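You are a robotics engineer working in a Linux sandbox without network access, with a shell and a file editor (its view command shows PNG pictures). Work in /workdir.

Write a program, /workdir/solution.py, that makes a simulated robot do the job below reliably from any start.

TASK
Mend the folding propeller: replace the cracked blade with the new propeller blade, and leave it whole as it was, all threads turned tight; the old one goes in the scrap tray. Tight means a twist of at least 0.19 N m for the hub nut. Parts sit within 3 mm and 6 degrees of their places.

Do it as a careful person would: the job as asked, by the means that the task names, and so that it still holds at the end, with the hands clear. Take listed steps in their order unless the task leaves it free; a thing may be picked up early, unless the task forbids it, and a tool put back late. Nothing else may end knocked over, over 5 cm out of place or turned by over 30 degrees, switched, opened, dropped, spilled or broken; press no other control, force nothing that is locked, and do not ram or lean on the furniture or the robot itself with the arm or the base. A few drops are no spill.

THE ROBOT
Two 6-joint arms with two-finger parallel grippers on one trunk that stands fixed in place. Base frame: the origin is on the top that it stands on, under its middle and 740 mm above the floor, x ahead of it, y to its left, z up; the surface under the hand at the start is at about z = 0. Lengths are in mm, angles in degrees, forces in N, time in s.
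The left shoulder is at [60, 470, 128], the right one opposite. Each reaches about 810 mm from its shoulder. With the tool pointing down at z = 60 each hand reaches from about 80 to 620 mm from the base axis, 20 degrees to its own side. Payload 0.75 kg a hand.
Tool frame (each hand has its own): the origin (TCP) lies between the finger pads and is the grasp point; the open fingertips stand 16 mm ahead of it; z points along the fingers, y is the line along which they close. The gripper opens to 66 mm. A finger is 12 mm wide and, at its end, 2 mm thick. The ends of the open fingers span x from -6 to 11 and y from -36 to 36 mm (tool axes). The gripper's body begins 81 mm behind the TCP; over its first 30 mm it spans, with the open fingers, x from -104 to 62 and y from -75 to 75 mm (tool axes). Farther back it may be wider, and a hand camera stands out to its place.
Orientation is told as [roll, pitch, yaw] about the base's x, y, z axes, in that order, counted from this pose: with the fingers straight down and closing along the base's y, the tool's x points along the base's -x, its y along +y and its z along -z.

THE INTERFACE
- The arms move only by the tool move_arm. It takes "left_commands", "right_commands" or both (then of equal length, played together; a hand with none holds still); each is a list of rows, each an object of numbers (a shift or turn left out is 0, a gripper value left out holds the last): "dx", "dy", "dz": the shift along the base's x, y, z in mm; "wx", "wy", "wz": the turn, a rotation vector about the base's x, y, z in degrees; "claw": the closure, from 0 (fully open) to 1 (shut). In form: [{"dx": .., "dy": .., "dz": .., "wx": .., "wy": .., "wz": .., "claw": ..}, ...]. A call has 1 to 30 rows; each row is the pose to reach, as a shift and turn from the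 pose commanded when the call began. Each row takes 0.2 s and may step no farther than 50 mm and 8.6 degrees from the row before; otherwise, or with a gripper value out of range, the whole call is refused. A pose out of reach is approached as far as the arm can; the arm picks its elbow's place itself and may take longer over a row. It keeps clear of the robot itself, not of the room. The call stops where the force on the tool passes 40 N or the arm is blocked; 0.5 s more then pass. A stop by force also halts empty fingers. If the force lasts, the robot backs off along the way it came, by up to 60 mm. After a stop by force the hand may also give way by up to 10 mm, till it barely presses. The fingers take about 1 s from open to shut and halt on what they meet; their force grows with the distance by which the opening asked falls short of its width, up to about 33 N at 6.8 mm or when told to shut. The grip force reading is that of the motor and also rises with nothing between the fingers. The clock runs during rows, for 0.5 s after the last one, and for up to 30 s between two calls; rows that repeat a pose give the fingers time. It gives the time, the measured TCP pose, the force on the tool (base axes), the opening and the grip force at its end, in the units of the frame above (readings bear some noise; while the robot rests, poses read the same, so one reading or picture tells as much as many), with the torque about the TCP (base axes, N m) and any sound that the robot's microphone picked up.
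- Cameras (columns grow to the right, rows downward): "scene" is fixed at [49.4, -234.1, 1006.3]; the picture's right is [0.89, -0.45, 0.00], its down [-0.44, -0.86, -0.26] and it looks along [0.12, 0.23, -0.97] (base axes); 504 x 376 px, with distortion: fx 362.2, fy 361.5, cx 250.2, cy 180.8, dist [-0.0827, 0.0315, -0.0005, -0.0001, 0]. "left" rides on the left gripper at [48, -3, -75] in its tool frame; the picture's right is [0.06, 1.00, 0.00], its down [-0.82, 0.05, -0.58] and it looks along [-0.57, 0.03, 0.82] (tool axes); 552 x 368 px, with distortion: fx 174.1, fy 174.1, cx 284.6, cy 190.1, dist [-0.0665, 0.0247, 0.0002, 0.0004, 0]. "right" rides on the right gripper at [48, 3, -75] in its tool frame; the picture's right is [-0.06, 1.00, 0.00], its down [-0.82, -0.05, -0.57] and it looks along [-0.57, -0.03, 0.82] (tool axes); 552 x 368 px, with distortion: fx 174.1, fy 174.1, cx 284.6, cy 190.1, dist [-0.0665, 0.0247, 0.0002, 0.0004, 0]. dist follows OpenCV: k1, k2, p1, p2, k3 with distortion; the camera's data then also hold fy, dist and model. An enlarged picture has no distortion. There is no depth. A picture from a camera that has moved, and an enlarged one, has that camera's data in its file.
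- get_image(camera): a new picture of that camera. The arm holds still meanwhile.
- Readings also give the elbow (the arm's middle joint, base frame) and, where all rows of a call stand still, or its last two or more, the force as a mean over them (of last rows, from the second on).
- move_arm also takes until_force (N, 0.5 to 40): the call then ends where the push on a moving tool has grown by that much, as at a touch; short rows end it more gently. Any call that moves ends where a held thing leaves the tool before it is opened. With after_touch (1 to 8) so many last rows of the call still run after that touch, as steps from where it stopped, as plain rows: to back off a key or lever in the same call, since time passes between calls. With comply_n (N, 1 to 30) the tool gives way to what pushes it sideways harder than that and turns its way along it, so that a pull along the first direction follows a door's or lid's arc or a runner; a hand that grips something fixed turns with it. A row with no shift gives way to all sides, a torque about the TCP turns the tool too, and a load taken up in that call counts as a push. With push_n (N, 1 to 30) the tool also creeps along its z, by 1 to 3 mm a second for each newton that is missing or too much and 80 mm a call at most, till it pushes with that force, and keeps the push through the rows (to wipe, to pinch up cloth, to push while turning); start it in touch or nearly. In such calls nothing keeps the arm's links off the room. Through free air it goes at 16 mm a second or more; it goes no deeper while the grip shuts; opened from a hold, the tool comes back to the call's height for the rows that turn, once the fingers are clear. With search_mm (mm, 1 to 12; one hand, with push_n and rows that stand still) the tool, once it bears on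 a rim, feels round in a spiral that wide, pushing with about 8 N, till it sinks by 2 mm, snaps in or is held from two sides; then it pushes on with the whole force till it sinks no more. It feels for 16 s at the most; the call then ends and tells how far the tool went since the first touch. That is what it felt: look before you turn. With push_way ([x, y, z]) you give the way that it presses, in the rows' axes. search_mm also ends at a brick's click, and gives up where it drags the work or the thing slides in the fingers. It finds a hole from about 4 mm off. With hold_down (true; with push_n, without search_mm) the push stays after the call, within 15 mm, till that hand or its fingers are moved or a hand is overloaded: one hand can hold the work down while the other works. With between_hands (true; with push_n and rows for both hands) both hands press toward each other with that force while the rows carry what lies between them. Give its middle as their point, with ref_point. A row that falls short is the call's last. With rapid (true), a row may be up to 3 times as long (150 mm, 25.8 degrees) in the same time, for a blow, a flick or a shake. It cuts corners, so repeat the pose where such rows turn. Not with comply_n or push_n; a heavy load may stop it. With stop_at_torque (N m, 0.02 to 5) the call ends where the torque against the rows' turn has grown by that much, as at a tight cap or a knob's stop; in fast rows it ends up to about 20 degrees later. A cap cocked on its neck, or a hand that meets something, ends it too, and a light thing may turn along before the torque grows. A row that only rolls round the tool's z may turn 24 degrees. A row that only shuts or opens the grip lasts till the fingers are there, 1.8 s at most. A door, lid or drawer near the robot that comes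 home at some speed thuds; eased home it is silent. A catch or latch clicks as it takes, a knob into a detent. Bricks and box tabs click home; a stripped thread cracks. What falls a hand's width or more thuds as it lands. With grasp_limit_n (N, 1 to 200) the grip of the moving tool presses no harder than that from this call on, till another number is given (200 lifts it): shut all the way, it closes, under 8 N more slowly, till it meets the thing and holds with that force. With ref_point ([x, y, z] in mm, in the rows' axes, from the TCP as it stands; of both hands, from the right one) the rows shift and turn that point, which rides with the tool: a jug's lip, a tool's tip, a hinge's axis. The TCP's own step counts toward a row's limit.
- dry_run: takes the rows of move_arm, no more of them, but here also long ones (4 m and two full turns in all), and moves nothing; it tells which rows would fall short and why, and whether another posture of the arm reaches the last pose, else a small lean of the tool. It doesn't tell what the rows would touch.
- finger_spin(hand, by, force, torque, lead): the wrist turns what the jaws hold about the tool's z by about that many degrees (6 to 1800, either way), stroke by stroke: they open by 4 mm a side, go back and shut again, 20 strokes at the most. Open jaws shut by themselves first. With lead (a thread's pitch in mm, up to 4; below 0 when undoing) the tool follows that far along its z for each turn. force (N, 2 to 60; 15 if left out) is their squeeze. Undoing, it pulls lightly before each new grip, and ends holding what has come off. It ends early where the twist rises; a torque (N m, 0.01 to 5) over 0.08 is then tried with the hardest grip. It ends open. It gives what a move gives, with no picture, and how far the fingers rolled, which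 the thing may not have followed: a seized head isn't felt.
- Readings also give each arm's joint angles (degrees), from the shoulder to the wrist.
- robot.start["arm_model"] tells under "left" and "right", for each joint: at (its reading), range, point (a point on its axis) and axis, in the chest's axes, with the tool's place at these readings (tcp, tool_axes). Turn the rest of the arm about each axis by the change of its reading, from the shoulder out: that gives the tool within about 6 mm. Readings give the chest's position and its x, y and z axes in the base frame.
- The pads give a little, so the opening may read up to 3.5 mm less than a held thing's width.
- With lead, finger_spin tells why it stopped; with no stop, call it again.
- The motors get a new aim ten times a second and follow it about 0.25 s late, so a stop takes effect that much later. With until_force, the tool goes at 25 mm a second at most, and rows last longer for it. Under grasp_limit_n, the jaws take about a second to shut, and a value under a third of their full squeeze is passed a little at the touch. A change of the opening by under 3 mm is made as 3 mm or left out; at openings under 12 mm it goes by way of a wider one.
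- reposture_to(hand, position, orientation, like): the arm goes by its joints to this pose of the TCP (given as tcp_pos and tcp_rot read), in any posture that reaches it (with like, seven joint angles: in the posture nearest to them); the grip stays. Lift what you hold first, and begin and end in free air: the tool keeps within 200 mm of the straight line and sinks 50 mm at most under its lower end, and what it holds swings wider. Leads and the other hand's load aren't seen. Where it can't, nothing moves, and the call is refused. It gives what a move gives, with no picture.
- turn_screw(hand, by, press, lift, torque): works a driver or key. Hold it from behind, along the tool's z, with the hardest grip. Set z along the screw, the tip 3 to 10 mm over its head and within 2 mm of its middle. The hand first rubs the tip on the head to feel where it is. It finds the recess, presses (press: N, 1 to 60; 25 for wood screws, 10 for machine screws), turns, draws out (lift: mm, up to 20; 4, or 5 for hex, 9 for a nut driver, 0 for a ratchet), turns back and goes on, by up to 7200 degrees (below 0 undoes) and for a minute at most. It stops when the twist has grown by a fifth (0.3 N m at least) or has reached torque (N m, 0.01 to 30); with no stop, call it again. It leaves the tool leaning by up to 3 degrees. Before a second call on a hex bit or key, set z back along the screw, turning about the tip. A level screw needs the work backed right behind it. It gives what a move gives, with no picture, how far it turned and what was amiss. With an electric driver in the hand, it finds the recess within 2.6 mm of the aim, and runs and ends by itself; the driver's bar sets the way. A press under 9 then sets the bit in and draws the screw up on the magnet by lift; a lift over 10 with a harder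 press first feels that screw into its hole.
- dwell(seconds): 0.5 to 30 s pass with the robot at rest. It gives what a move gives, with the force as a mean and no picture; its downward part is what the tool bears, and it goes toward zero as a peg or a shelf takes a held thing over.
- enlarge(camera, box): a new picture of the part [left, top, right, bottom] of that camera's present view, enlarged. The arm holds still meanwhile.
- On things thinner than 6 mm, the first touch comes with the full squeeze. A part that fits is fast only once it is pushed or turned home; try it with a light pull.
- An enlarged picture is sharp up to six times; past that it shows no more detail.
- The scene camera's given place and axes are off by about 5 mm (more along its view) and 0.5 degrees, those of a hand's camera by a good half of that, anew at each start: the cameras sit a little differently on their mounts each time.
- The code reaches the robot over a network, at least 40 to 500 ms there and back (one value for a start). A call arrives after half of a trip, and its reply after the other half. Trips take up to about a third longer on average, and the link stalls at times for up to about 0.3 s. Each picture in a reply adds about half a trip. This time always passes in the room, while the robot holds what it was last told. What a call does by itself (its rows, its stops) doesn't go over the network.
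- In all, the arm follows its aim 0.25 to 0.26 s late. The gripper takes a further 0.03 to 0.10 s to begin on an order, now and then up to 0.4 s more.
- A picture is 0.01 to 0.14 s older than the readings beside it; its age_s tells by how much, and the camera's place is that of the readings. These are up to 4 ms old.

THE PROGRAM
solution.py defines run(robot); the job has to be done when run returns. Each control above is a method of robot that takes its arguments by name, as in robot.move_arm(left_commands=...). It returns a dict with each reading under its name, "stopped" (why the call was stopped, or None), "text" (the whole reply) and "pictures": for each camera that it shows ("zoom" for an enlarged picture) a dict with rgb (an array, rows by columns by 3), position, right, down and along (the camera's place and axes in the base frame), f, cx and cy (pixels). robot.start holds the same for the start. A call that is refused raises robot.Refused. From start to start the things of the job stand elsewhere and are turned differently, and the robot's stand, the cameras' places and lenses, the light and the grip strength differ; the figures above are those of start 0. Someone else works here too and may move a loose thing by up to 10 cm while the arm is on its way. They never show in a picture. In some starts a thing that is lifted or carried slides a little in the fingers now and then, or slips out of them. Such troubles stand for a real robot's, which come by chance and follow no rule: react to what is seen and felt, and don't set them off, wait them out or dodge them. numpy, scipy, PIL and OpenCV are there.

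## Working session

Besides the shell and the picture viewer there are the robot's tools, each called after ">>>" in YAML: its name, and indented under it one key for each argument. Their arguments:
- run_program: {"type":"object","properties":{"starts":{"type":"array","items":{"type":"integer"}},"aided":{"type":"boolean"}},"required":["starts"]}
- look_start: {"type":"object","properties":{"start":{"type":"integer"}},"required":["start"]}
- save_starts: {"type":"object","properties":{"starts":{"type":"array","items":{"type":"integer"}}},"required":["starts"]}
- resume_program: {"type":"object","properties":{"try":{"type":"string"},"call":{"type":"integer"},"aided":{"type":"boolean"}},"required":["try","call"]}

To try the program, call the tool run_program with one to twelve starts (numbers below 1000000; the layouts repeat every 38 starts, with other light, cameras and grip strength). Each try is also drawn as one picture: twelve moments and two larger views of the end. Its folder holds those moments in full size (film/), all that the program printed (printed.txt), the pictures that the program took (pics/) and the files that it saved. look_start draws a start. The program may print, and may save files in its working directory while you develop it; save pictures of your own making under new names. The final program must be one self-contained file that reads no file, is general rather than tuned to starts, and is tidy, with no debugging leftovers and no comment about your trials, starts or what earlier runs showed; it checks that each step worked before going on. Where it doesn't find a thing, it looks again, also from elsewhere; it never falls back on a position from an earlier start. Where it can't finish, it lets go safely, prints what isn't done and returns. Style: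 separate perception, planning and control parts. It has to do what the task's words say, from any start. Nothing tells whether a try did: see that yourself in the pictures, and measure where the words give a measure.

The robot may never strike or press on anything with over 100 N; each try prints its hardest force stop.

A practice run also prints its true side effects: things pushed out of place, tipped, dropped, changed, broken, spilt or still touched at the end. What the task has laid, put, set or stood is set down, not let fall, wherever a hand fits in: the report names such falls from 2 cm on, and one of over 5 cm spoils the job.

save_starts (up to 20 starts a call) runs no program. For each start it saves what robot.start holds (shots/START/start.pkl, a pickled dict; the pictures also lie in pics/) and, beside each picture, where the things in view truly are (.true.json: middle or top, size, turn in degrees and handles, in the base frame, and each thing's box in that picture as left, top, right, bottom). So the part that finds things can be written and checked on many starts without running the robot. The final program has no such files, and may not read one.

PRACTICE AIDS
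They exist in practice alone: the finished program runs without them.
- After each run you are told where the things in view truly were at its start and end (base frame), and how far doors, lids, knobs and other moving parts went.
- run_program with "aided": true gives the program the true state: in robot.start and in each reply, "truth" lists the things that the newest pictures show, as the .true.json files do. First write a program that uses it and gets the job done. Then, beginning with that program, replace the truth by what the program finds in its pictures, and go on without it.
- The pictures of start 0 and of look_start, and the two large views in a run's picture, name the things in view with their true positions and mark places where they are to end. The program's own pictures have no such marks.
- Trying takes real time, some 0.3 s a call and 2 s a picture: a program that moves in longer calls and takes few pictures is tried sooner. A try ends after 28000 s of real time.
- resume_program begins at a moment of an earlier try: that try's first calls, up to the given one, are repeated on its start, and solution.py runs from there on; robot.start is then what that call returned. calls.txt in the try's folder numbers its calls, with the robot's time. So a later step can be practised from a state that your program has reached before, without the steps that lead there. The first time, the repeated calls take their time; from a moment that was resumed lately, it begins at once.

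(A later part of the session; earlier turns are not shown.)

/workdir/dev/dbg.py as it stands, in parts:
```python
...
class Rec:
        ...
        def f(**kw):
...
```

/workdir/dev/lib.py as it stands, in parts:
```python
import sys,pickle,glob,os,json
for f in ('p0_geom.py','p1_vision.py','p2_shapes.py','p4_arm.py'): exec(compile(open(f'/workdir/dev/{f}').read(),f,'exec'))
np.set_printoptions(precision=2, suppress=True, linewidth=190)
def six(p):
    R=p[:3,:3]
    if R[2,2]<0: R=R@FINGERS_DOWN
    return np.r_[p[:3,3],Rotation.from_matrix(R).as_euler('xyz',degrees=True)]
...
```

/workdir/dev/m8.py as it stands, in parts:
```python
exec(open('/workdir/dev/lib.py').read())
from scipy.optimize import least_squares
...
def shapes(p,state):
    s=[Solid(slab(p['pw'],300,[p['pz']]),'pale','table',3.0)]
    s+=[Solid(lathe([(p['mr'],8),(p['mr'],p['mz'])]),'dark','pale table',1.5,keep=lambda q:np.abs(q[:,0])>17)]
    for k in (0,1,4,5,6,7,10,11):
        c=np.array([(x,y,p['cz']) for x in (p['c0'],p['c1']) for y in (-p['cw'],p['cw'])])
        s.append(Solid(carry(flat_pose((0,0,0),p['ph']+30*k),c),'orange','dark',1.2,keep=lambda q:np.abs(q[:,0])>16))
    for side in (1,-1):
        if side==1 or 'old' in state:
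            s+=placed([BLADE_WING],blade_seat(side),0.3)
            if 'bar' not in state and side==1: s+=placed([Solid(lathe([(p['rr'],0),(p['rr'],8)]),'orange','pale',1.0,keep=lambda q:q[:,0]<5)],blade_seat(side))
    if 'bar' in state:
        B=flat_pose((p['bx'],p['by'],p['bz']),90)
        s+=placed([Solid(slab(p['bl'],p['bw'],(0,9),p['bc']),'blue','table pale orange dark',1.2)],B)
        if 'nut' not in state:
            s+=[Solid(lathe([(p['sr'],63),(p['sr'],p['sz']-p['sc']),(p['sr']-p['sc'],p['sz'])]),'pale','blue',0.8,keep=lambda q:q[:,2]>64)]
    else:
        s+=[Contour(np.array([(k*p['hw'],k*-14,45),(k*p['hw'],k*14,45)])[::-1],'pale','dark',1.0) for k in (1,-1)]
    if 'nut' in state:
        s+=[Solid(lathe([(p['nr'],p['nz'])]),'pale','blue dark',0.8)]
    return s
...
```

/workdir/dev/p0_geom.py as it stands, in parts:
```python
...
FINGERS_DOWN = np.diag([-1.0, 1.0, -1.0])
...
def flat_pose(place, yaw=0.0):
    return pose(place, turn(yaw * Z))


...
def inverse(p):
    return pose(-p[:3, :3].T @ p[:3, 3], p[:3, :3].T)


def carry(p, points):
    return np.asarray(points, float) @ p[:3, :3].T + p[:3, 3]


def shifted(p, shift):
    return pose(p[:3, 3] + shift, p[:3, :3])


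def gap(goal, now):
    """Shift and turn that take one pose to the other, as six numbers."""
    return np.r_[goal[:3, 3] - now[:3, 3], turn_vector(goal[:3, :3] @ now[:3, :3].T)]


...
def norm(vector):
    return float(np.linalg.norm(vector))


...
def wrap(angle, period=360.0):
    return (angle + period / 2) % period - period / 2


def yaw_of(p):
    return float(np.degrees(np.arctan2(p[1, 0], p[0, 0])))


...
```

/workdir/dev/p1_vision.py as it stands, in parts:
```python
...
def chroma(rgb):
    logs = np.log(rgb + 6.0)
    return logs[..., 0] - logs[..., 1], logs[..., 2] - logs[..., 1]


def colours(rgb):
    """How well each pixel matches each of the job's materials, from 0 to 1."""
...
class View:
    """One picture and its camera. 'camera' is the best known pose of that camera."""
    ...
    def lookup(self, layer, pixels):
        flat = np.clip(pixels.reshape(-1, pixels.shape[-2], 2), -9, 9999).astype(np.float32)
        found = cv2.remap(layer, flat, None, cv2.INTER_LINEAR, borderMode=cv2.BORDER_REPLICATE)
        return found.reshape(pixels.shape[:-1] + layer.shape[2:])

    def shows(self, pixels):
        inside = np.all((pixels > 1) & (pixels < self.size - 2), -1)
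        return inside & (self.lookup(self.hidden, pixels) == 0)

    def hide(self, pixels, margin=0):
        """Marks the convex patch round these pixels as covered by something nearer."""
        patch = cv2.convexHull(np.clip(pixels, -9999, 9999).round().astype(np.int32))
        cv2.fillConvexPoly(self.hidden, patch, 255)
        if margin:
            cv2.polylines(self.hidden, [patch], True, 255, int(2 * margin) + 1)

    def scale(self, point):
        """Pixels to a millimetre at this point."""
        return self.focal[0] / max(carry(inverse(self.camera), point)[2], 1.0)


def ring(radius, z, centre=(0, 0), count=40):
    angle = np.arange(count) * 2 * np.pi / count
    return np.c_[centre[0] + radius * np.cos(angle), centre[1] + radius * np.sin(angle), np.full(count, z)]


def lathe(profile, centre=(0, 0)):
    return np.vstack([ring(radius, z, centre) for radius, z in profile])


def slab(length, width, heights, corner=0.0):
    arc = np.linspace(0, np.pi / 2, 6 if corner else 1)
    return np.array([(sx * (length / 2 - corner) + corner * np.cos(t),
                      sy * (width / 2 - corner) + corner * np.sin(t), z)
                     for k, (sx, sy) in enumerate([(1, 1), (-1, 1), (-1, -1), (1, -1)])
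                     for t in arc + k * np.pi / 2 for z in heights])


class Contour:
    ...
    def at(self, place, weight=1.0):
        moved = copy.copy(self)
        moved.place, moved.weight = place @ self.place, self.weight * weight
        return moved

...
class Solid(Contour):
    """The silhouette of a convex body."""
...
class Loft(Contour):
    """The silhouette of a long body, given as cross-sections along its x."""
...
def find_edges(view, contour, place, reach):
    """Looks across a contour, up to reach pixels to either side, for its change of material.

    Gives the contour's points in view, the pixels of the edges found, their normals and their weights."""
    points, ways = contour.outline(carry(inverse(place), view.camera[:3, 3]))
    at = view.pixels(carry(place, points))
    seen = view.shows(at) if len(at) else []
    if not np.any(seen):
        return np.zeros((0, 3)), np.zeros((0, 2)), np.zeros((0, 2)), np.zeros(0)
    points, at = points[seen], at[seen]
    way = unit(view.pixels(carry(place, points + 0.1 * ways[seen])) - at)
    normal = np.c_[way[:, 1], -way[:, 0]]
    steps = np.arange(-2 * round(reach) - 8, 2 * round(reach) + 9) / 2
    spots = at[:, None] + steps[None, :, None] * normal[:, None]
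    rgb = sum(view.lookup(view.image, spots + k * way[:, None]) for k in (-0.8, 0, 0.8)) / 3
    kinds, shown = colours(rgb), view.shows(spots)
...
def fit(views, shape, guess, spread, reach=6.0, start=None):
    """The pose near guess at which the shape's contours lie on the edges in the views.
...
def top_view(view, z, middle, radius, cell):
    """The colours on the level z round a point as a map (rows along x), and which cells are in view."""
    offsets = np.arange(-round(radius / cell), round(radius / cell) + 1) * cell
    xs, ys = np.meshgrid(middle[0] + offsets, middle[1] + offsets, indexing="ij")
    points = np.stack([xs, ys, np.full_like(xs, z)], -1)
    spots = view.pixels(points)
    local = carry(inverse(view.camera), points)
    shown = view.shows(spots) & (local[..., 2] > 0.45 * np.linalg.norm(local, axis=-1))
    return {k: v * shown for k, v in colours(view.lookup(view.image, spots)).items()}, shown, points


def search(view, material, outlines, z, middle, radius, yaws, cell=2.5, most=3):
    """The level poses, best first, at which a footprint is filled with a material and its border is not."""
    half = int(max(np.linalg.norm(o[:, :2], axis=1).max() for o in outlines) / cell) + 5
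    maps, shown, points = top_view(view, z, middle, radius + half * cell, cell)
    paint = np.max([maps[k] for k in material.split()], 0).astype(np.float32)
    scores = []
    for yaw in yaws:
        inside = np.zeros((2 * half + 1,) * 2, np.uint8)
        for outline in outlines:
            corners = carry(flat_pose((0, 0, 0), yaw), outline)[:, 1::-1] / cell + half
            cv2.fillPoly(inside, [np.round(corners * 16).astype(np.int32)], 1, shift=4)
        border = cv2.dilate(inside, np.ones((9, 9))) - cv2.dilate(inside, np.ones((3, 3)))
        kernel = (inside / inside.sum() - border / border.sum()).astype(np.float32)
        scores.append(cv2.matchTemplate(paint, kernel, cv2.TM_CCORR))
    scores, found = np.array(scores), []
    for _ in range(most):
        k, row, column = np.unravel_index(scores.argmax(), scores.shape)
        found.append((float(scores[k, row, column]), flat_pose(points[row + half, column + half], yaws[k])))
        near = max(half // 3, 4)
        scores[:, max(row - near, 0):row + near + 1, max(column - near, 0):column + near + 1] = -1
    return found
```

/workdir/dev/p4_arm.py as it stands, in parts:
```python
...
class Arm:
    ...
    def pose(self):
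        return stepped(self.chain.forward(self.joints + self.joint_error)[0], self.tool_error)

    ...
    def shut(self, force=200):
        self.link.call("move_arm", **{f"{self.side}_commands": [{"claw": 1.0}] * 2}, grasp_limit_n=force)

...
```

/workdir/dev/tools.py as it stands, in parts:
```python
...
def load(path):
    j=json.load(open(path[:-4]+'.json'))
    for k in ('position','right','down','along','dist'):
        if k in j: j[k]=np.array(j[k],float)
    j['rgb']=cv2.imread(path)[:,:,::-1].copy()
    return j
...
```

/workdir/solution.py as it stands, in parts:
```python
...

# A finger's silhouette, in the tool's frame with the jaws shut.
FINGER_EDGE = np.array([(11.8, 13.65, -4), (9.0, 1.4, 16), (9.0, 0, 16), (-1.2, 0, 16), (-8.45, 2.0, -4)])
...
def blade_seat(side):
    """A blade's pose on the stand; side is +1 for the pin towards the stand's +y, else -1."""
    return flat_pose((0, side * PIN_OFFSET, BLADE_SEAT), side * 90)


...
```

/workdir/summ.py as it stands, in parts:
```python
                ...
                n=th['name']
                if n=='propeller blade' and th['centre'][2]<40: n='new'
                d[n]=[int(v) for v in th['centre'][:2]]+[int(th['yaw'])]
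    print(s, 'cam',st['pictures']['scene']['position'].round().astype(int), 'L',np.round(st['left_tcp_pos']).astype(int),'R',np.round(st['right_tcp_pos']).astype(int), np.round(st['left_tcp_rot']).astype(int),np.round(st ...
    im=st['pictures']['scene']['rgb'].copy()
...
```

View /tmp/m.png

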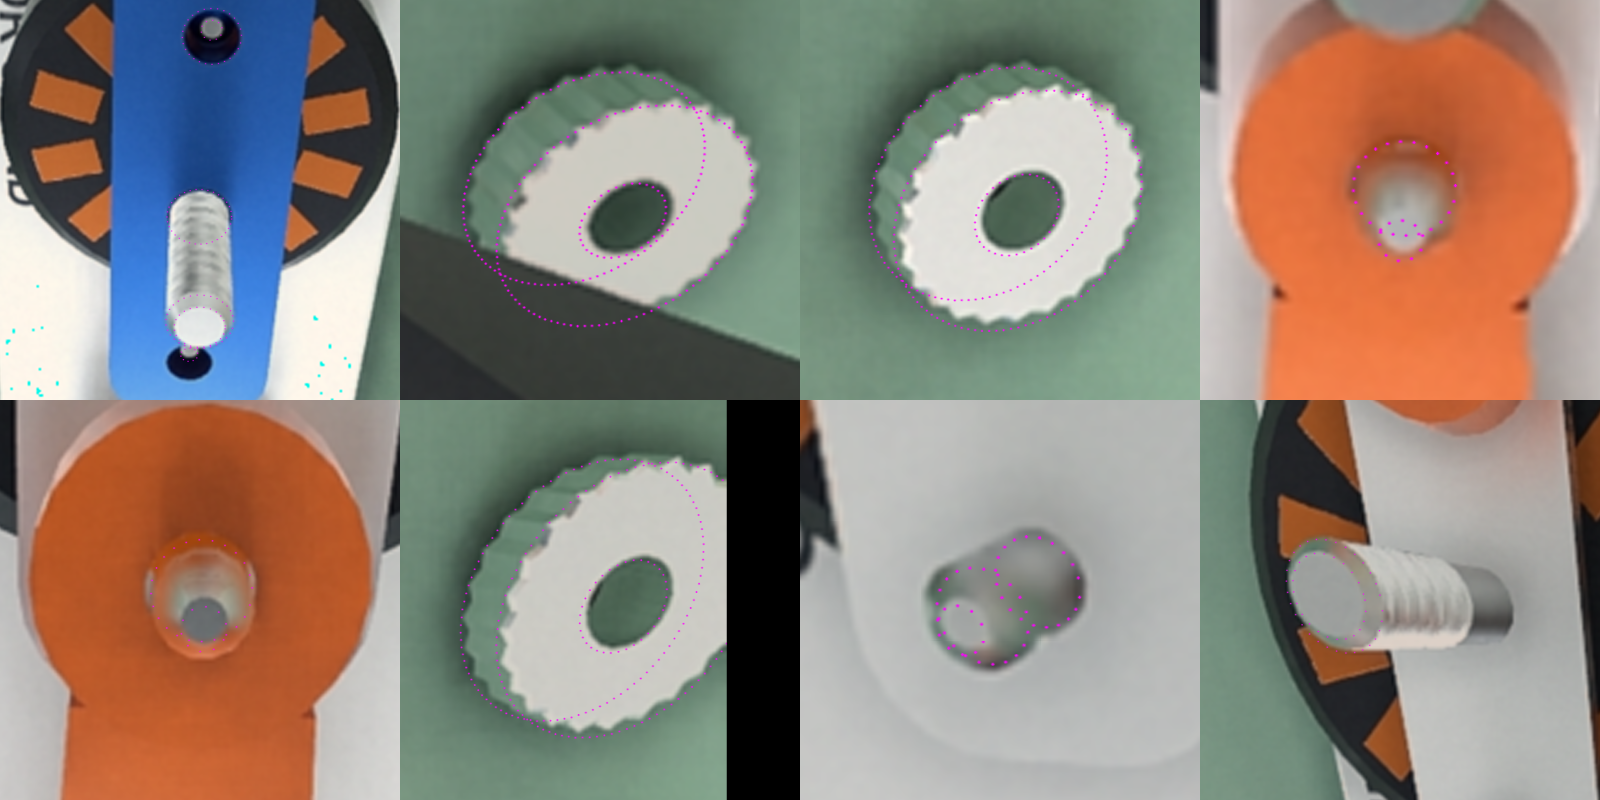

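```bash
cd /workdir; cat > dev/k3.py <<'E'
exec(open('/workdir/dev/lib.py').read())
def rp(r,side): return pose(r[side+'_tcp_pos'],Rotation.from_euler('xyz',r[side+'_tcp_rot'],degrees=True).as_matrix()@FINGERS_DOWN)
rec=pickle.load(open('/workdir/runs/015_start3/rec.pkl','rb')); s=rec[0][2]
def cam(p): return pose(p['position'],Rotation.from_matrix(np.column_stack([p['right'],p['down'],p['along']])).as_matrix())
M=inverse(rp(s,'left'))@cam(s['pictures']['left']); print({k:v for k,v in s['pictures']['left'].items() if k!='rgb'})
for k,(n,kw,r) in enumerate(rec):
    if 'left_tcp_pos' in r: last=r; rows=len(kw.get('left_commands',[]))
    if n=='get_image' and kw['camera']=='left': print(k,rows,gap(cam(r['pictures']['left'])@inverse(M),rp(last,'left')))
print([ (k,v) for k,v in r.items() if k!='pictures' and k!='truth'])
for n,kw,r in rec:
    if 'heard' in r['text']: print({k:v for k,v in r.items() if not k.startswith(('left','right','truth'))}); break
E
python3 dev/k3.py | cut -c1-700
cat > dev/l1.py <<'E'
exec(open('/workdir/dev/lib.py').read())
ims=[]
for k in range(38):
    T=json.load(open(glob.glob(f'/workdir/shots/{k}/**/*scene*.true.json',recursive=True)[0]))
    T=T if isinstance(T,list) else T.get('things',T)
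    im=np.full((300,170,3),230,np.uint8); f=lambda p:(np.c_[p[:,0]+120,600-p[:,1]]/4*16).astype(np.int32)
    for t in T:
        if 'centre' not in t: continue
        c={'scrap tray':(0,0,200),'leaflet':(255,255,255),'blade rest':(100,160,200),'propeller blade':(0,120,255),'cracked blade':(0,60,160),'clamp bar':(255,0,0)}.get(t['name'],(90,90,90))
        if t['name']=='blade rest': continue
        cv2.fillPoly(im,[f(carry(flat_pose(t['centre'],t['yaw']),slab(*t['size'][:2],[0])))],c,shift=4)
    for p,r in (((0,0),45),((60,470),70),((60,-470),70)): cv2.polylines(im,[f(ring(r,0,p))],True,(0,0,0),1,shift=4)
    cv2.putText(im,str(k),(2,14),0,0.5,(0,0,0),1); im[:,-1]=0; im[-1]=0; ims.append(im)
ims+=[ims[0]*0]*2
cv2.imwrite('/tmp/m.png',np.vstack([np.hstack(ims[i:i+10]) for i in range(0,40,10)]))
E
python3 dev/l1.py
```

```text
{'position': array([297.5, 237.5, 325.2]), 'right': array([-0.06,  1.  ,  0.01]), 'down': array([0.82, 0.05, 0.57]), 'along': array([ 0.57,  0.04, -0.82]), 'f': 174.1, 'cx': 284.6, 'cy': 190.1, 'fy': 174.1, 'dist': array([-0.07,  0.02,  0.  ,  0.  ,  0.  ]), 'model': 'radial', 'age_s': 0.036}
6 14 [ 2.2   1.36  0.03 -0.15 -0.11  0.02]
9 2 [ 1.72  2.02 -0.98 -0.14 -0.19 -0.04]
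22 5 [ 1.5   1.63  0.43 -0.14 -0.17  0.01]
23 5 [ 1.41  1.52  0.54 -0.15 -0.18  0.  ]
26 4 [ 0.48  0.62  0.11  0.01 -0.18  0.32]
27 4 [ 0.5   0.64  0.12  0.02 -0.19  0.34]
30 4 [ 1.18 -1.71 -0.07 -0.02  0.09  0.3 ]
31 4 [ 1.18 -1.7  -0.07 -0.01  0.09  0.31]
34 7 [ 1.66  2.13  0.25 -0.07 -0.14 -0.32]
35 7 [ 1.63  2.13  0.25 -0.06 -0.14 -0.35]
39 7 [ 1.45  2.07 -0.26 -0.06 -0.12  0.05]
43 1 [ 1.81  2.17  0.41 -0.16 -0.2   0.03]
44 1 [ 1.82  2.15  0.42 -0.17 -0.2   0.02]
90 2 [ 1.64  2.07  0.28 -0.06 -0.19  0.03]
105 2 [ 1.6   2.08  0.39 -0.13 -0.14  0.02]
109 8 [ 1.75  2.11  0.11 -0.08 -0.13  0.01]
112 9 [ 1.47  2.34 -0.24 -0.15 -0.18  0.06]
116 2 [ 1.59  2.13  0.26 -0.13 -0.14  0.02]
121 7 [ 1.92  2.14  1.51 -0.22 -0.22  0.06]
124 9 [ 1.54  2.57 -0.24 -0.09 -0.12  0.03]
125 9 [ 1.55  2.67 -0.24 -0.09 -0.12  0.03]
129 6 [ 1.98  1.99  0.35 -0.1  -0.16  0.03]
133 1 [ 1.81  2.06  0.19 -0.07 -0.13  0.07]
136 2 [ 1.93  2.09  0.17 -0.15 -0.15  0.05]
146 9 [ 1.96  1.87  0.35 -0.15 -0.15  0.06]
149 11 [ 1.55  2.11 -0.33 -0.15 -0.12 -0.01]
153 1 [ 1.87  1.87  0.03 -0.17 -0.18 -0.01]
158 7 [ 1.74  2.19  0.85 -0.14 -0.11  0.08]
161 8 [ 1.39  2.86 -0.49 -0.04 -0.17  0.02]
162 8 [ 1.38  2.98 -0.6  -0.03 -0.17  0.01]
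165 11 [ 1.73  2.1   0.15 -0.13 -0.21  0.01]
168 5 [ 1.81  1.56  0.35 -0.19 -0.13 -0.  ]
171 2 [ 1.78  2.18  0.41 -0.17 -0.11  0.06]
181 7 [ 1.73  1.9   0.9  -0.14 -0.18  0.05]
183 7 [ 1.85  1.84  1.23 -0.18 -0.19  0.06]
185 3 [ 1.86  2.34  0.16 -0.13 -0.13  0.02]
187 3 [ 1.97  2.23  0.27 -0.14 -0.13  0.02]
[('stopped', None), ('text', '5.93 times; it has an f, cx and cy of its own'), ('5.93 times; it has an f, cx and cy of its own', '')]
{'stopped': None, 'text': "time: 21.1\nleft_tcp_pos: [219.6, 46.3, 141.1]\nleft_tcp_rot: [3.1, 1.8, -89.7]\nleft_force: [-1.2, 1.1, -9.1]\nleft_torque: [-0.35, -0.03, -0.01]\nleft_gripper_width: 35.1\nleft_grasp_force: 33.4\nleft_joint angles: [70.9, 20.1, 0.0, 79.2, -3.5, 81.4, -18.3]\nleft_elbow: [112.1, 319.8, 388.9]\nright_tcp_pos: [332.0, -472.5, 275.4]\nright_tcp_rot: [1.4, 0.7, -0.1]\nright_force: [-3.4, 0.5, -2.3]\nright_torque: [0.04, -0.19, 0.01]\nright_gripper_width: 66.1\nright_grasp_force: 0.1\nright_joint angles: [-1.5, -15.5, 0.0, 97.4, 1.4, 98.8, -1.3]\nright_elbow: [36.9, -469.1, 433.0]\nleft joints allow a turn about the tool's z of: [150.0, -190.0]\nchest position: [0.1, -
```

View /tmp/m.png

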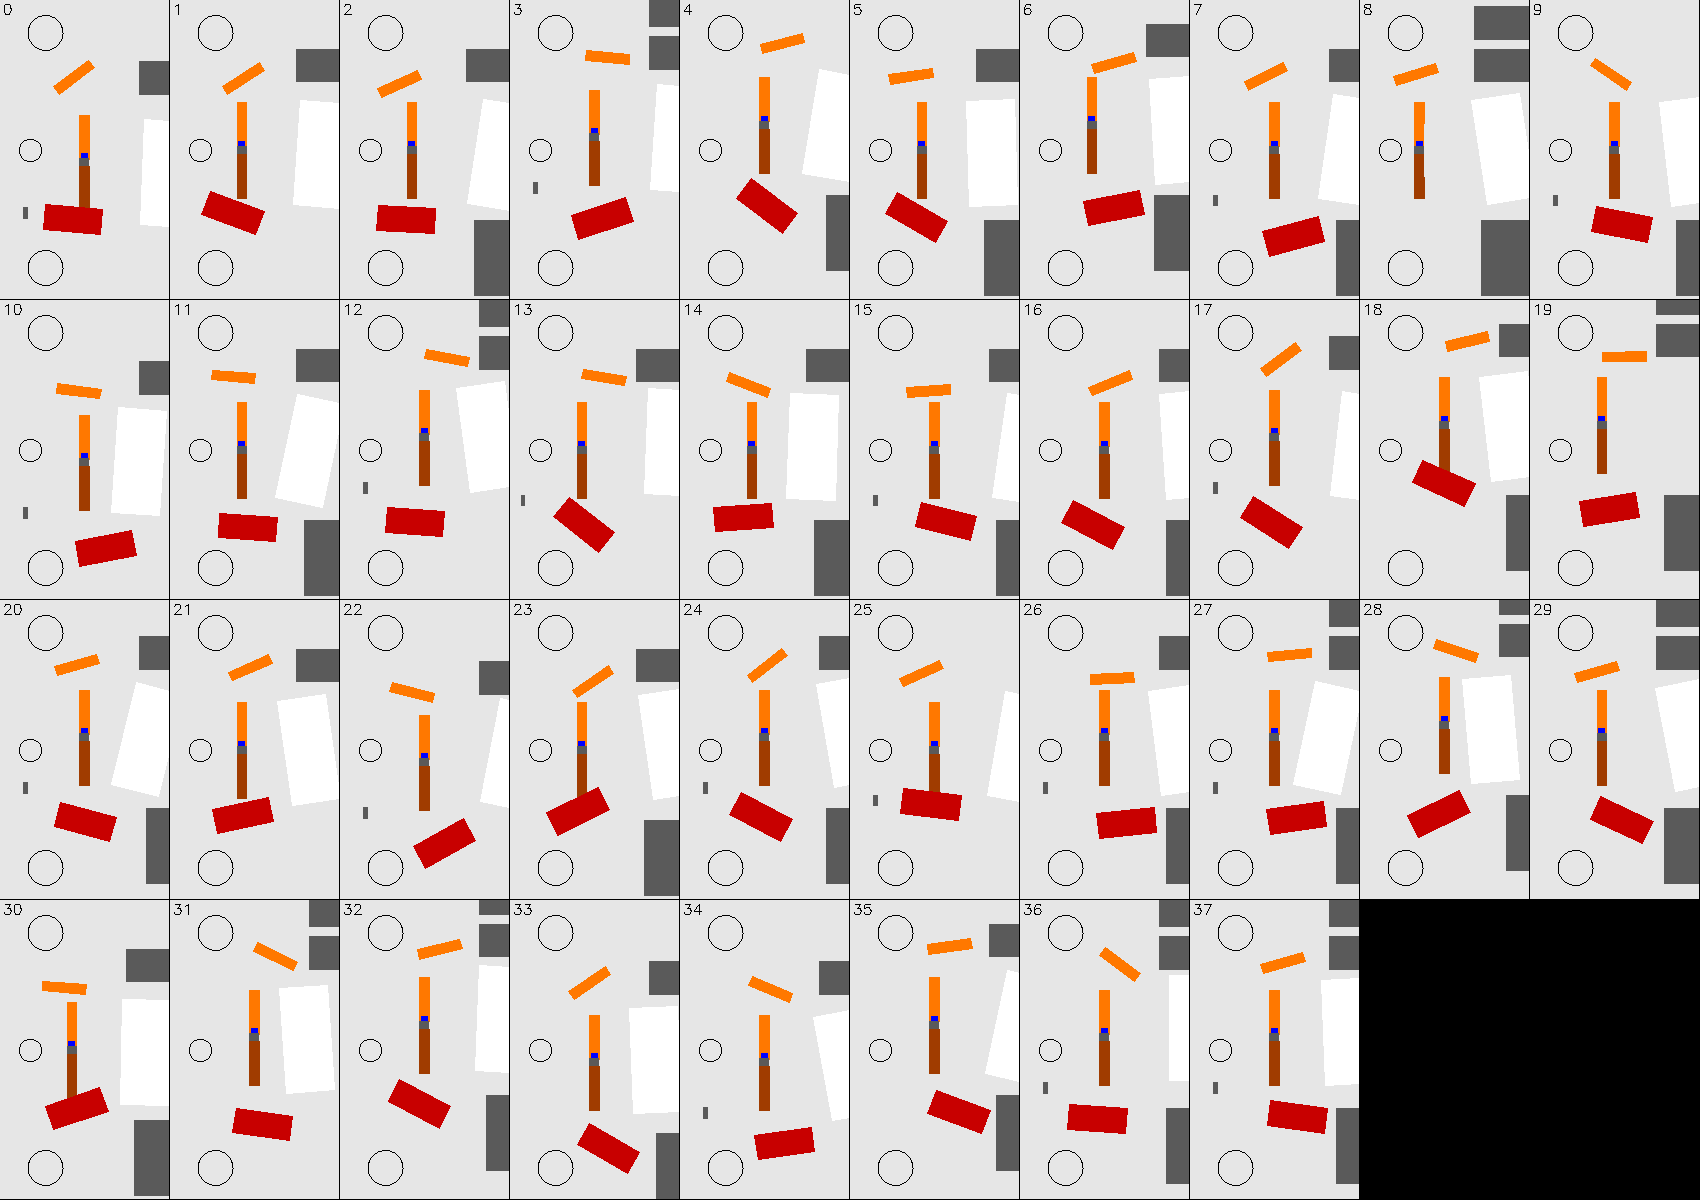

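```bash
cd /workdir; mkdir -p old; cp dev/p*.py old/; python3 - <<'E'
s=open('/workdir/dev/p1_vision.py').read()
i=s.index("def search(view")
s=s[:i]+'''def search(view, material, ground, outlines, z, middle, radius, yaws, cell=2.5, most=3):
    """The level poses, best first, at which a footprint is filled with a material and bordered by the ground."""
    half = int(max(np.linalg.norm(o[:, :2], axis=1).max() for o in outlines) / cell) + 6
    maps, points = top_view(view, z, middle, radius + half * cell, cell)
    paint, floor = (np.max([maps[k] for k in kinds.split()], 0).astype(np.float32) for kinds in (material, ground))
    scores = []
    for yaw in yaws:
        inside = np.zeros((2 * half + 1,) * 2, np.uint8)
        for outline in outlines:
            corners = carry(flat_pose((0, 0, 0), yaw), outline)[:, 1::-1] / cell + half
            cv2.fillPoly(inside, [np.round(corners * 16).astype(np.int32)], 1, shift=4)
        border = cv2.dilate(inside, disc(5)) - cv2.dilate(inside, disc(2))
        filled, ringed = (cv2.matchTemplate(layer, (part / part.sum()).astype(np.float32), cv2.TM_CCORR)
                          for layer, part in ((paint, inside), (floor, border)))
        scores.append(filled * ringed)
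    scores, found = np.array(scores), []
    for _ in range(most):
        k, row, column = np.unravel_index(scores.argmax(), scores.shape)
        found.append((float(scores[k, row, column]), flat_pose(points[row + half, column + half], yaws[k])))
        near = max(half // 3, 4)
        scores[:, max(row - near, 0):row + near + 1, max(column - near, 0):column + near + 1] = -1
    return found


def disc(radius):
    return cv2.getStructuringElement(cv2.MORPH_ELLIPSE, (2 * radius + 1,) * 2)
'''
s=s.replace('''as a map (rows along x), and which cells are in view."""''','''as maps (rows along x), and the cells' places."""''').replace(".items()}, shown, points",".items()}, points")
s=s.replace('''    def scale(self, point):''','''    def within(self, frame):
        """This view with its camera told in another frame."""
        view = copy.copy(self)
        view.camera = inverse(frame) @ self.camera
        return view

    def without(self, points, margin=2.0):
        """This view with a convex body, and some millimetres round it, left out."""
        view = copy.copy(self)
        view.hidden = self.hidden.copy()
        view.hide(view.pixels(points), margin * view.scale(points.mean(0)))
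        return view

    def scale(self, point):''')
s=s.replace("return self.focal[0] / max(carry(inverse(self.camera), point)[2], 1.0)","return self.focal[0] / max(carry(inverse(self.camera), point)[2], 40.0)")
s=s.replace('''    if not np.any(seen):''','''    if not np.any(seen):''').replace('''    at = view.pixels(carry(place, points))
    seen = view.shows(at) if len(at) else []''','''    at = view.pixels(carry(place, points))
    seen = view.shows(at) if len(at) else []''')
open('/workdir/dev/p1_vision.py','w').write(s)
E
cat > dev/p2_shapes.py <<'E'


# ============================================================================
# Perception: the shapes of the things. The stand's origin is on the table under
# the shaft, its y along the blades; a part's origin is under its middle (a
# blade's under its hole), with x along the part.
# ============================================================================

PIN_OFFSET, PIN_TOP, SHAFT_TOP = 26.0, 60.0, 86.0
BLADE_SEAT, BAR_SEAT, NUT_SEAT = 45.0, 53.0, 62.0
THREAD_START, THREAD_PITCH = 69.7, 1.25
REST_HEIGHT, TRAY_FLOOR, BLADE_MIDDLE = 24.0, 4.0, 77.0

BLADE_SECTIONS = [(12, 8.4, 8), (20, 8.7, 8), (28, 10.9, 6), (38, 14.2, 3), (50, 16.8, 1.4), (62, 18.2, 1.2),
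                  (74, 18.9, 1), (86, 17.9, 1), (100, 16.8, 1), (115, 14.6, 1), (130, 12.6, 1), (142, 10.1, 0.8),
                  (152, 7.7, 0.6), (159, 4.8, 0.5), (163.5, 1.4, 0.5)]
WING_BODY = np.array([[(x, -half, 0), (x, half, 0), (x, half, top), (x, -half, top)]
                      for x, half, top in BLADE_SECTIONS])
ROOT_BODY = lathe([(10.45, 0), (10.45, 8)])
BAR_BODY = slab(73.6, 24, (0, 9), 6.0)
NUT_BODY = lathe([(13, 0), (13, 14.5)])
SPINNER_BODY = lathe([(18.1, 0), (18.1, 24), (16.8, 30), (14.3, 35), (11, 39), (8, 42), (4.5, 44.5), (1, 46)])
TRAY_BODY = slab(230, 100, (0, 28), 6.0)
STAND_BODY = slab(80, 390, (0, 55))
BLADE_FOOTPRINT = np.vstack([WING_BODY[:, 0], WING_BODY[::-1, 1], ring(10.45, 0, count=12)[2:11]])

ANYTHING = "table pale wood red dark blue orange"


def other_than(material):
    return ANYTHING.replace(material, "")


def placed(shape, place, weight=1.0):
    return [contour.at(place, weight) for contour in shape]


WING = [Loft(WING_BODY, "orange", other_than("orange"), 2.0)]
BLADE = WING + [Solid(ROOT_BODY, "orange", other_than("orange"), 0.6, keep=lambda p: p[:, 0] < 6)]
BAR = [Solid(BAR_BODY, "blue", other_than("blue"), 1.0)]
NUT = [Solid(ring(12.7, 14.3), "pale", other_than("pale"), 0.7),
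       Solid(ring(4.2, 14.3), other_than("pale"), "pale", 0.7)]
SPINNER = [Solid(SPINNER_BODY, "pale", other_than("pale"), 1.0)]
TRAY = [Solid(TRAY_BODY, "red", "table pale", 3.0)]

PLATE = [Solid(slab(79.7, 300, [6.6]), "pale", "table", 3.0)]
MOTOR = [Solid(lathe([(30.8, 28), (30.8, 36)]), "dark", "pale table", 1.5, keep=lambda p: abs(p[:, 0]) > 17)]
MOTOR += [Solid(carry(flat_pose((0, 0, 39), angle), slab(10, 6, [0]) + 21 * X), "orange", "dark", 1.2,
                keep=lambda p: abs(p[:, 0]) > 16) for angle in (15, 45, 135, 165, 195, 225, 315, 345)]

# A finger's silhouette, in the tool's frame with the jaws shut.
FINGER_EDGE = np.array([(11.8, 13.65, -4), (9.0, 1.4, 16), (9.0, 0, 16), (-1.2, 0, 16), (-8.45, 2.0, -4)])


def finger_edges(opening):
    edge = FINGER_EDGE + opening / 2 * Y
    return edge[::-1], edge * (1, -1, 1)


def blade_seat(side):
    """A blade's pose on the stand; side is +1 for the pin towards the stand's +y, else -1."""
    return flat_pose((0, side * PIN_OFFSET, BLADE_SEAT), side * 90)


class Part:
    """A loose part: how it looks, how it is gripped, and where it was last known to be.

    bodies are convex and together cover it; it is found by its footprint at the height 'sight'. It looks the
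    same after a turn by 'period' (0: any turn). It slides onto a tip at the height 'mouth' of the stand."""

    def __init__(self, name, material, shape, bodies, footprint, sight, period, width, grip, mouth):
        self.name, self.material, self.shape, self.bodies = name, material, shape, bodies
        self.footprint, self.sight, self.period = footprint, sight, period
        self.width, self.grip, self.mouth = width, np.array(grip, float), mouth
        self.points = np.vstack(bodies)
        self.seat = self.pose = None
        self.mounted = False


def blade(name):
    bodies = [ROOT_BODY, WING_BODY[:3].reshape(-1, 3), WING_BODY[2:].reshape(-1, 3)]
    return Part(name, "orange", BLADE, bodies, BLADE_FOOTPRINT, 3, 360, 18.0, (20.5, 0, 17), PIN_TOP)


def hub_parts():
    return (Part("clamp bar", "blue", BAR, [BAR_BODY], slab(74, 24, [0], 6), 8, 180, 24.0, (3, 0, 17.5), SHAFT_TOP),
            Part("hub nut", "pale", NUT, [NUT_BODY], ring(12, 0), 14, 0, 25.5, (1, 0, 19.5), SHAFT_TOP),
            Part("spinner", "pale", SPINNER, [SPINNER_BODY], ring(19, 0), 24, 0, 36.0, (2.5, 0, 26), SHAFT_TOP))
E
cat > dev/p3_find.py <<'E'


# ============================================================================
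# Perception: finding things
# ============================================================================

WORK_AREA = (230.0, 0.0), 480.0


def stand_shape(parts):
    """The stand's landmarks, with the parts that are on it."""
    shape = PLATE + MOTOR
    for part in parts:
        if part.mounted and part.period:
            shape = shape + placed(part.shape[:1], part.seat, 0.25)
    return shape


def guess_stand(view, seats, middle, radius, yaws):
    """The stand's rough pose, by the blades on these seats; None if they are not seen."""
    footprints = [carry(seat, BLADE_FOOTPRINT) for seat in seats]
    score, place = search(view, "orange", "pale table blue dark red", footprints, BLADE_SEAT, middle, radius, yaws,
                          most=1)[0]
    log('guess stand', score, six(place))  #DBG
    return shifted(place, -BLADE_SEAT * Z) if score > 0.2 else None


def find_part(view, part, middle, radius, levels=(0.0,)):
    """The pose of a part that lies level on one of these heights, near a point; None if it is not seen."""
    yaws = np.arange(0, part.period or 1, 4.0)
    cell = 2.5 if part.period else 1.5
    guesses = [(score, shifted(place, -part.sight * Z)) for z in levels for score, place in
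               search(view, part.material, "table wood", [part.footprint], z + part.sight, middle, radius, yaws, cell)]
    for score, guess in sorted(guesses, key=lambda g: -g[0])[:3]:
        if score > 0.3:
            found = fit([view], part.shape, guess, [8, 8, 4, 1, 1, 5], 8)
            log('find', part.name, score, six(guess), six(found.pose), found.support, found.count)  #DBG
            if found.support > 0.4:
                return found.pose
    return None


def find_tray(view, middle, radius):
    """The scrap tray's pose, with x along it; None if it is not seen."""
    score, place = search(view, "red", "table pale dark orange", [slab(228, 98, [0])], 20, middle, radius,
                          np.arange(0, 180, 4.0), cell=4.0, most=1)[0]
    log('tray', score, six(place))  #DBG
    if score < 0.35:
        return None
    found = fit([view], TRAY, shifted(place, -20 * Z), [10, 10, 4, 1, 1, 4], 12)
    log('tray fit', six(found.pose), found.support, found.count)  #DBG
    return found.pose if found.support > 0.3 else None


def blemish(view, place):
    """The share of a blade's outer half that is not plain orange; None if too little of it is in view."""
    spots = np.array([(x, y, 1) for x in np.arange(70, 150, 0.5)
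                      for y in np.linspace(-0.7, 0.7, 25) * np.interp(x, *np.array(BLADE_SECTIONS).T[:2])])
    pixels = view.pixels(carry(place, spots))
    rgb = view.lookup(view.image, pixels)
    kinds = colours(rgb)
    seen = view.shows(pixels) & (kinds["dark"] < 0.5)
    if seen.mean() < 0.6:
        return None
    red = chroma(rgb[seen])[0]
    return float(np.mean(red < 0.72 * np.median(red)))


def free_table(views, middle, radius, cell):
    """A map of where any of the views shows bare table top, and the cells' places."""
    layers = [top_view(view, 0, middle, radius, cell) for view in views]
    free = np.max([maps["table"] for maps, _ in layers], 0) > 0.4
    return free, layers[0][1]
E
cat > dev/lib.py.new <<'E'
E
python3 - <<'E'
s=open('/workdir/dev/lib.py').read()
s=s.replace("('p0_geom.py','p1_vision.py','p2_shapes.py','p4_arm.py')","sorted(os.path.basename(f) for f in glob.glob('/workdir/dev/p[0-9]*.py'))")
s+='''
VERB=[False]
def log(*a):
    if VERB[0]: print(*a)
def keep(*a): pass
def shot(k):
    s=pickle.load(open(f'/workdir/shots/{k}/start.pkl','rb')); T={}
    for f in glob.glob(f'/workdir/shots/{k}/**/*.true.json',recursive=True):
        J=json.load(open(f)); J=J if isinstance(J,list) else J.get('things',J)
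        for t in J:
            if 'centre' in t:
                n=t['name']
                if n=='propeller blade': n='new' if t['centre'][2]<40 else 'good'
                T[n]=t
    return s,T
'''
open('/workdir/dev/lib.py','w').write(s)
E
rm dev/lib.py.new
cat > dev/t2.py <<'E'
exec(open('/workdir/dev/lib.py').read())
import time
for k in range(40):
    s,T=shot(k); v=View(s['pictures']['scene']); t0=time.time()
    sc=[]
    def log(*a): sc.append(round(a[2] if a[0]=='find' else a[1],2) if a[0]!='tray fit' else round(a[2],2))
    S=guess_stand(v,[blade_seat(1),blade_seat(-1)],*WORK_AREA,np.arange(-88,90,4.))
    f=fit([v],PLATE+MOTOR[:1]+placed(WING,blade_seat(1))+placed(WING,blade_seat(-1)),S,[10,10,5,.5,.5,4],8); S=f.pose
    b=[blemish(v,S@blade_seat(j)) for j in (1,-1)]
    tr=find_tray(v,*WORK_AREA); nb=find_part(v.without(carry(S,STAND_BODY),0),blade('n'),*WORK_AREA,levels=(24,))
    e=lambda p,n,d=0:None if p is None or n not in T else np.round(np.r_[carry(p,[d,0,0])[:2]-T[n]['centre'][:2],wrap(yaw_of(p)-T[n]['yaw'],360 if d else 90)])
    print(k,e(S,'clamp bar'),e(tr,'scrap tray'),e(nb,'new',77),sc,[x and round(x,3) for x in b],round(time.time()-t0,1))
E
python3 dev/t2.py
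```

```text
0 [ 1. -9. -0.] [ 2. -7.  0.] [ 3. -9. -1.] [0.79, 0.93, 0.91, 0.95] [0.002, 0.026] 1.9
1 [-9. -8.  0.] [-2. -4.  0.] [-5. -3.  0.] [0.75, 0.97, 0.91, 0.91] [0.016, 0.068] 1.8
2 [-7. 16.  0.] [-1. 18.  0.] [  -8.   19. -179.] [0.74, 0.94, 0.97, 0.72] [0.001, 0.077] 1.6
3 [ 5. 10. -1.] [ 5. 12. -1.] [ 9.  8. -1.] [0.74, 0.57, 0.47, 0.93] [0.004, 0.094] 1.8
4 [-5.  2. -0.] [-3.  2. -1.] [-2.  1. -1.] [0.68, 0.92, 0.98, 0.93] [0.005, 0.066] 2.2
5 [ 6. -6.  0.] [10. -4.  1.] [ 7. -5. -1.] [0.74, 0.95, 0.95, 0.94] [0.004, 0.09] 1.8
6 [ 0.  3. -0.] [ 3.  6. -1.] [ 3.  2. -0.] [0.67, 0.92, 0.91, 0.82] [0.0, 0.066] 1.5
7 [6. 0. 0.] [13.  0.  0.] [ 6.  2. -0.] [0.76, 0.64, 0.46, 0.95] [0.004, 0.093] 1.4
8 [ -7. 207.   0.] None None [0.37, 0.88, 0.71] [None, 0.103] 2.0
9 [-0.  2.  0.] [-36.  16.  -1.] [ 4. 13. -1.] [0.71, 0.55, 0.4, 0.63] [0.002, 0.123] 1.7
10 [-8. -2.  1.] [ 2. -6.  0.] [-10.  -4.   1.] [0.68, 0.96, 0.86, 0.94] [0.003, 0.066] 2.1
11 [ 1.  3. -0.] [ 5. -4.  0.] [  -0.    3. -179.] [0.71, 0.94, 0.91, 0.95] [0.004, 0.046] 1.7
12 [ 2. -3. -0.] [ 5. -8. -1.] [ 6. -2. -1.] [0.74, 0.96, 0.98, 0.95] [0.001, 0.077] 2.1
13 [-2.  3. -0.] [ 1. -0.  0.] [-1.  3. -1.] [0.78, 0.94, 0.86, 0.96] [0.0, 0.091] 1.7
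14 [-1. -0.  1.] [ 9. -5.  0.] [-2. -1.  0.] [0.71, 0.98, 0.97, 0.95] [0.0, 0.13] 2.0
15 [-2. -5.  0.] [-76. -51.  -2.] [ -4.  -0. 178.] [0.57, 0.4, 0.31, 0.69] [0.0, 0.051] 1.6
16 [ 5.  2. -0.] [ 9.  1. -1.] [ 6.  0. -1.] [0.71, 0.96, 0.83, 0.96] [0.002, 0.073] 2.0
17 [5. 6. 0.] [11.  9.  1.] [ 7. 10.  1.] [0.73, 0.42, 0.54, 0.94] [0.009, 0.071] 2.1
18 [-3.  3.  0.] [ 4. -0.  0.] [ 1.  5. -0.] [0.77, 0.91, 0.74, 0.97] [0.0, 0.069] 1.7
19 [-4. -5.  0.] [ 2. -3. -0.] [-2. -0. -1.] [0.75, 0.95, 0.99, 0.88] [0.001, 0.057] 1.5
20 [-0. -4. -0.] [-21.   6.  -1.] [ 2. -5. -1.] [0.75, 0.75, 0.49, 0.86] [0.007, 0.089] 1.7
21 [-3.  1.  1.] [ 3.  3. -0.] [-5.  1.  0.] [0.73, 0.96, 0.8, 0.95] [0.003, 0.112] 1.9
22 [ 3.  1. -0.] [ 5.  0. -0.] [ 5.  1. -0.] [0.78, 0.69, 0.46, 0.96] [0.002, 0.084] 1.7
23 [ 5. -8. -0.] [  8. -11.   1.] [ 6. -9. -1.] [0.78, 0.94, 0.85, 0.96] [0.0, 0.064] 1.8
24 [-6. -4. -0.] [  4. -19.  -0.] [-1. -5.  0.] [0.68, 0.88, 0.81, 0.89] [0.002, 0.12] 1.9
25 [ 3. 16. -0.] [ 5. 14. -1.] [  4.  16. 179.] [0.72, 0.93, 0.73, 0.76] [0.001, 0.004] 1.6
26 [-11.  19.   0.] [31. 24.  0.] None [0.57, 0.65, 0.5] [0.0, 0.034] 1.7
27 [ 1. -9. -0.] [ 8. -5. -0.] [  3. -11.  -1.] [0.77, 0.92, 0.83, 0.69] [0.023, 0.092] 1.7
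28 [-3.  2. -0.] [-0.  7.  0.] [ -2.  15. 174.] [0.72, 0.9, 0.71, 0.7] [0.017, 0.058] 1.9
29 [-8. -5.  0.] [-3. -7. -0.] [-6. -5. -0.] [0.73, 0.88, 0.58, 0.97] [0.002, 0.075] 1.5
30 [4. 4. 0.] [ 6.  4. -1.] [6. 2. 0.] [0.74, 0.77, 0.61, 0.95] [0.003, 0.052] 1.6
31 [-1. 13.  0.] [10.  5. -0.] [ 3. 17. -0.] [0.72, 0.97, 0.99, 0.92] [0.0, 0.044] 1.9
32 [-12.  -0.   0.] [-8.  0. -0.] [-10.   2.  -1.] [0.76, 0.95, 0.98, 0.93] [0.003, 0.069] 1.6
33 [-0.  1. -0.] [-5.  8. -0.] [ 2.  1. -1.] [0.71, 0.93, 0.49, 0.93] [0.001, 0.085] 1.9
34 [-7.  8. -0.] [-3.  2. -1.] [-5.  5.  0.] [0.66, 0.89, 0.87, 0.93] [0.001, 0.068] 1.5
35 [-7.  8.  0.] [ 8. 16. -0.] [ -8.  21. 177.] [0.74, 0.91, 0.82, 0.76] [0.023, 0.121] 2.0
36 [ 3. -1.  0.] [ 5. -3. -0.] [ -1.  -0. 179.] [0.75, 0.96, 0.7, 0.93] [0.002, 0.072] 1.9
37 [ 1. -2.  0.] [ 6. -0.  0.] [-0. -3.  1.] [0.77, 0.58, 0.5, 0.96] [0.004, 0.16] 1.8
38 [-4.  5. -0.] [-4.  8. -0.] [-1.  4. -1.] [0.77, 0.93, 0.82, 0.94] [0.005, 0.024] 1.8
39 [-1. 10.  0.] [10. 17.  1.] [ -6.  14. 180.] [0.73, 0.91, 0.9, 0.66] [0.035, 0.077] 2.0
```

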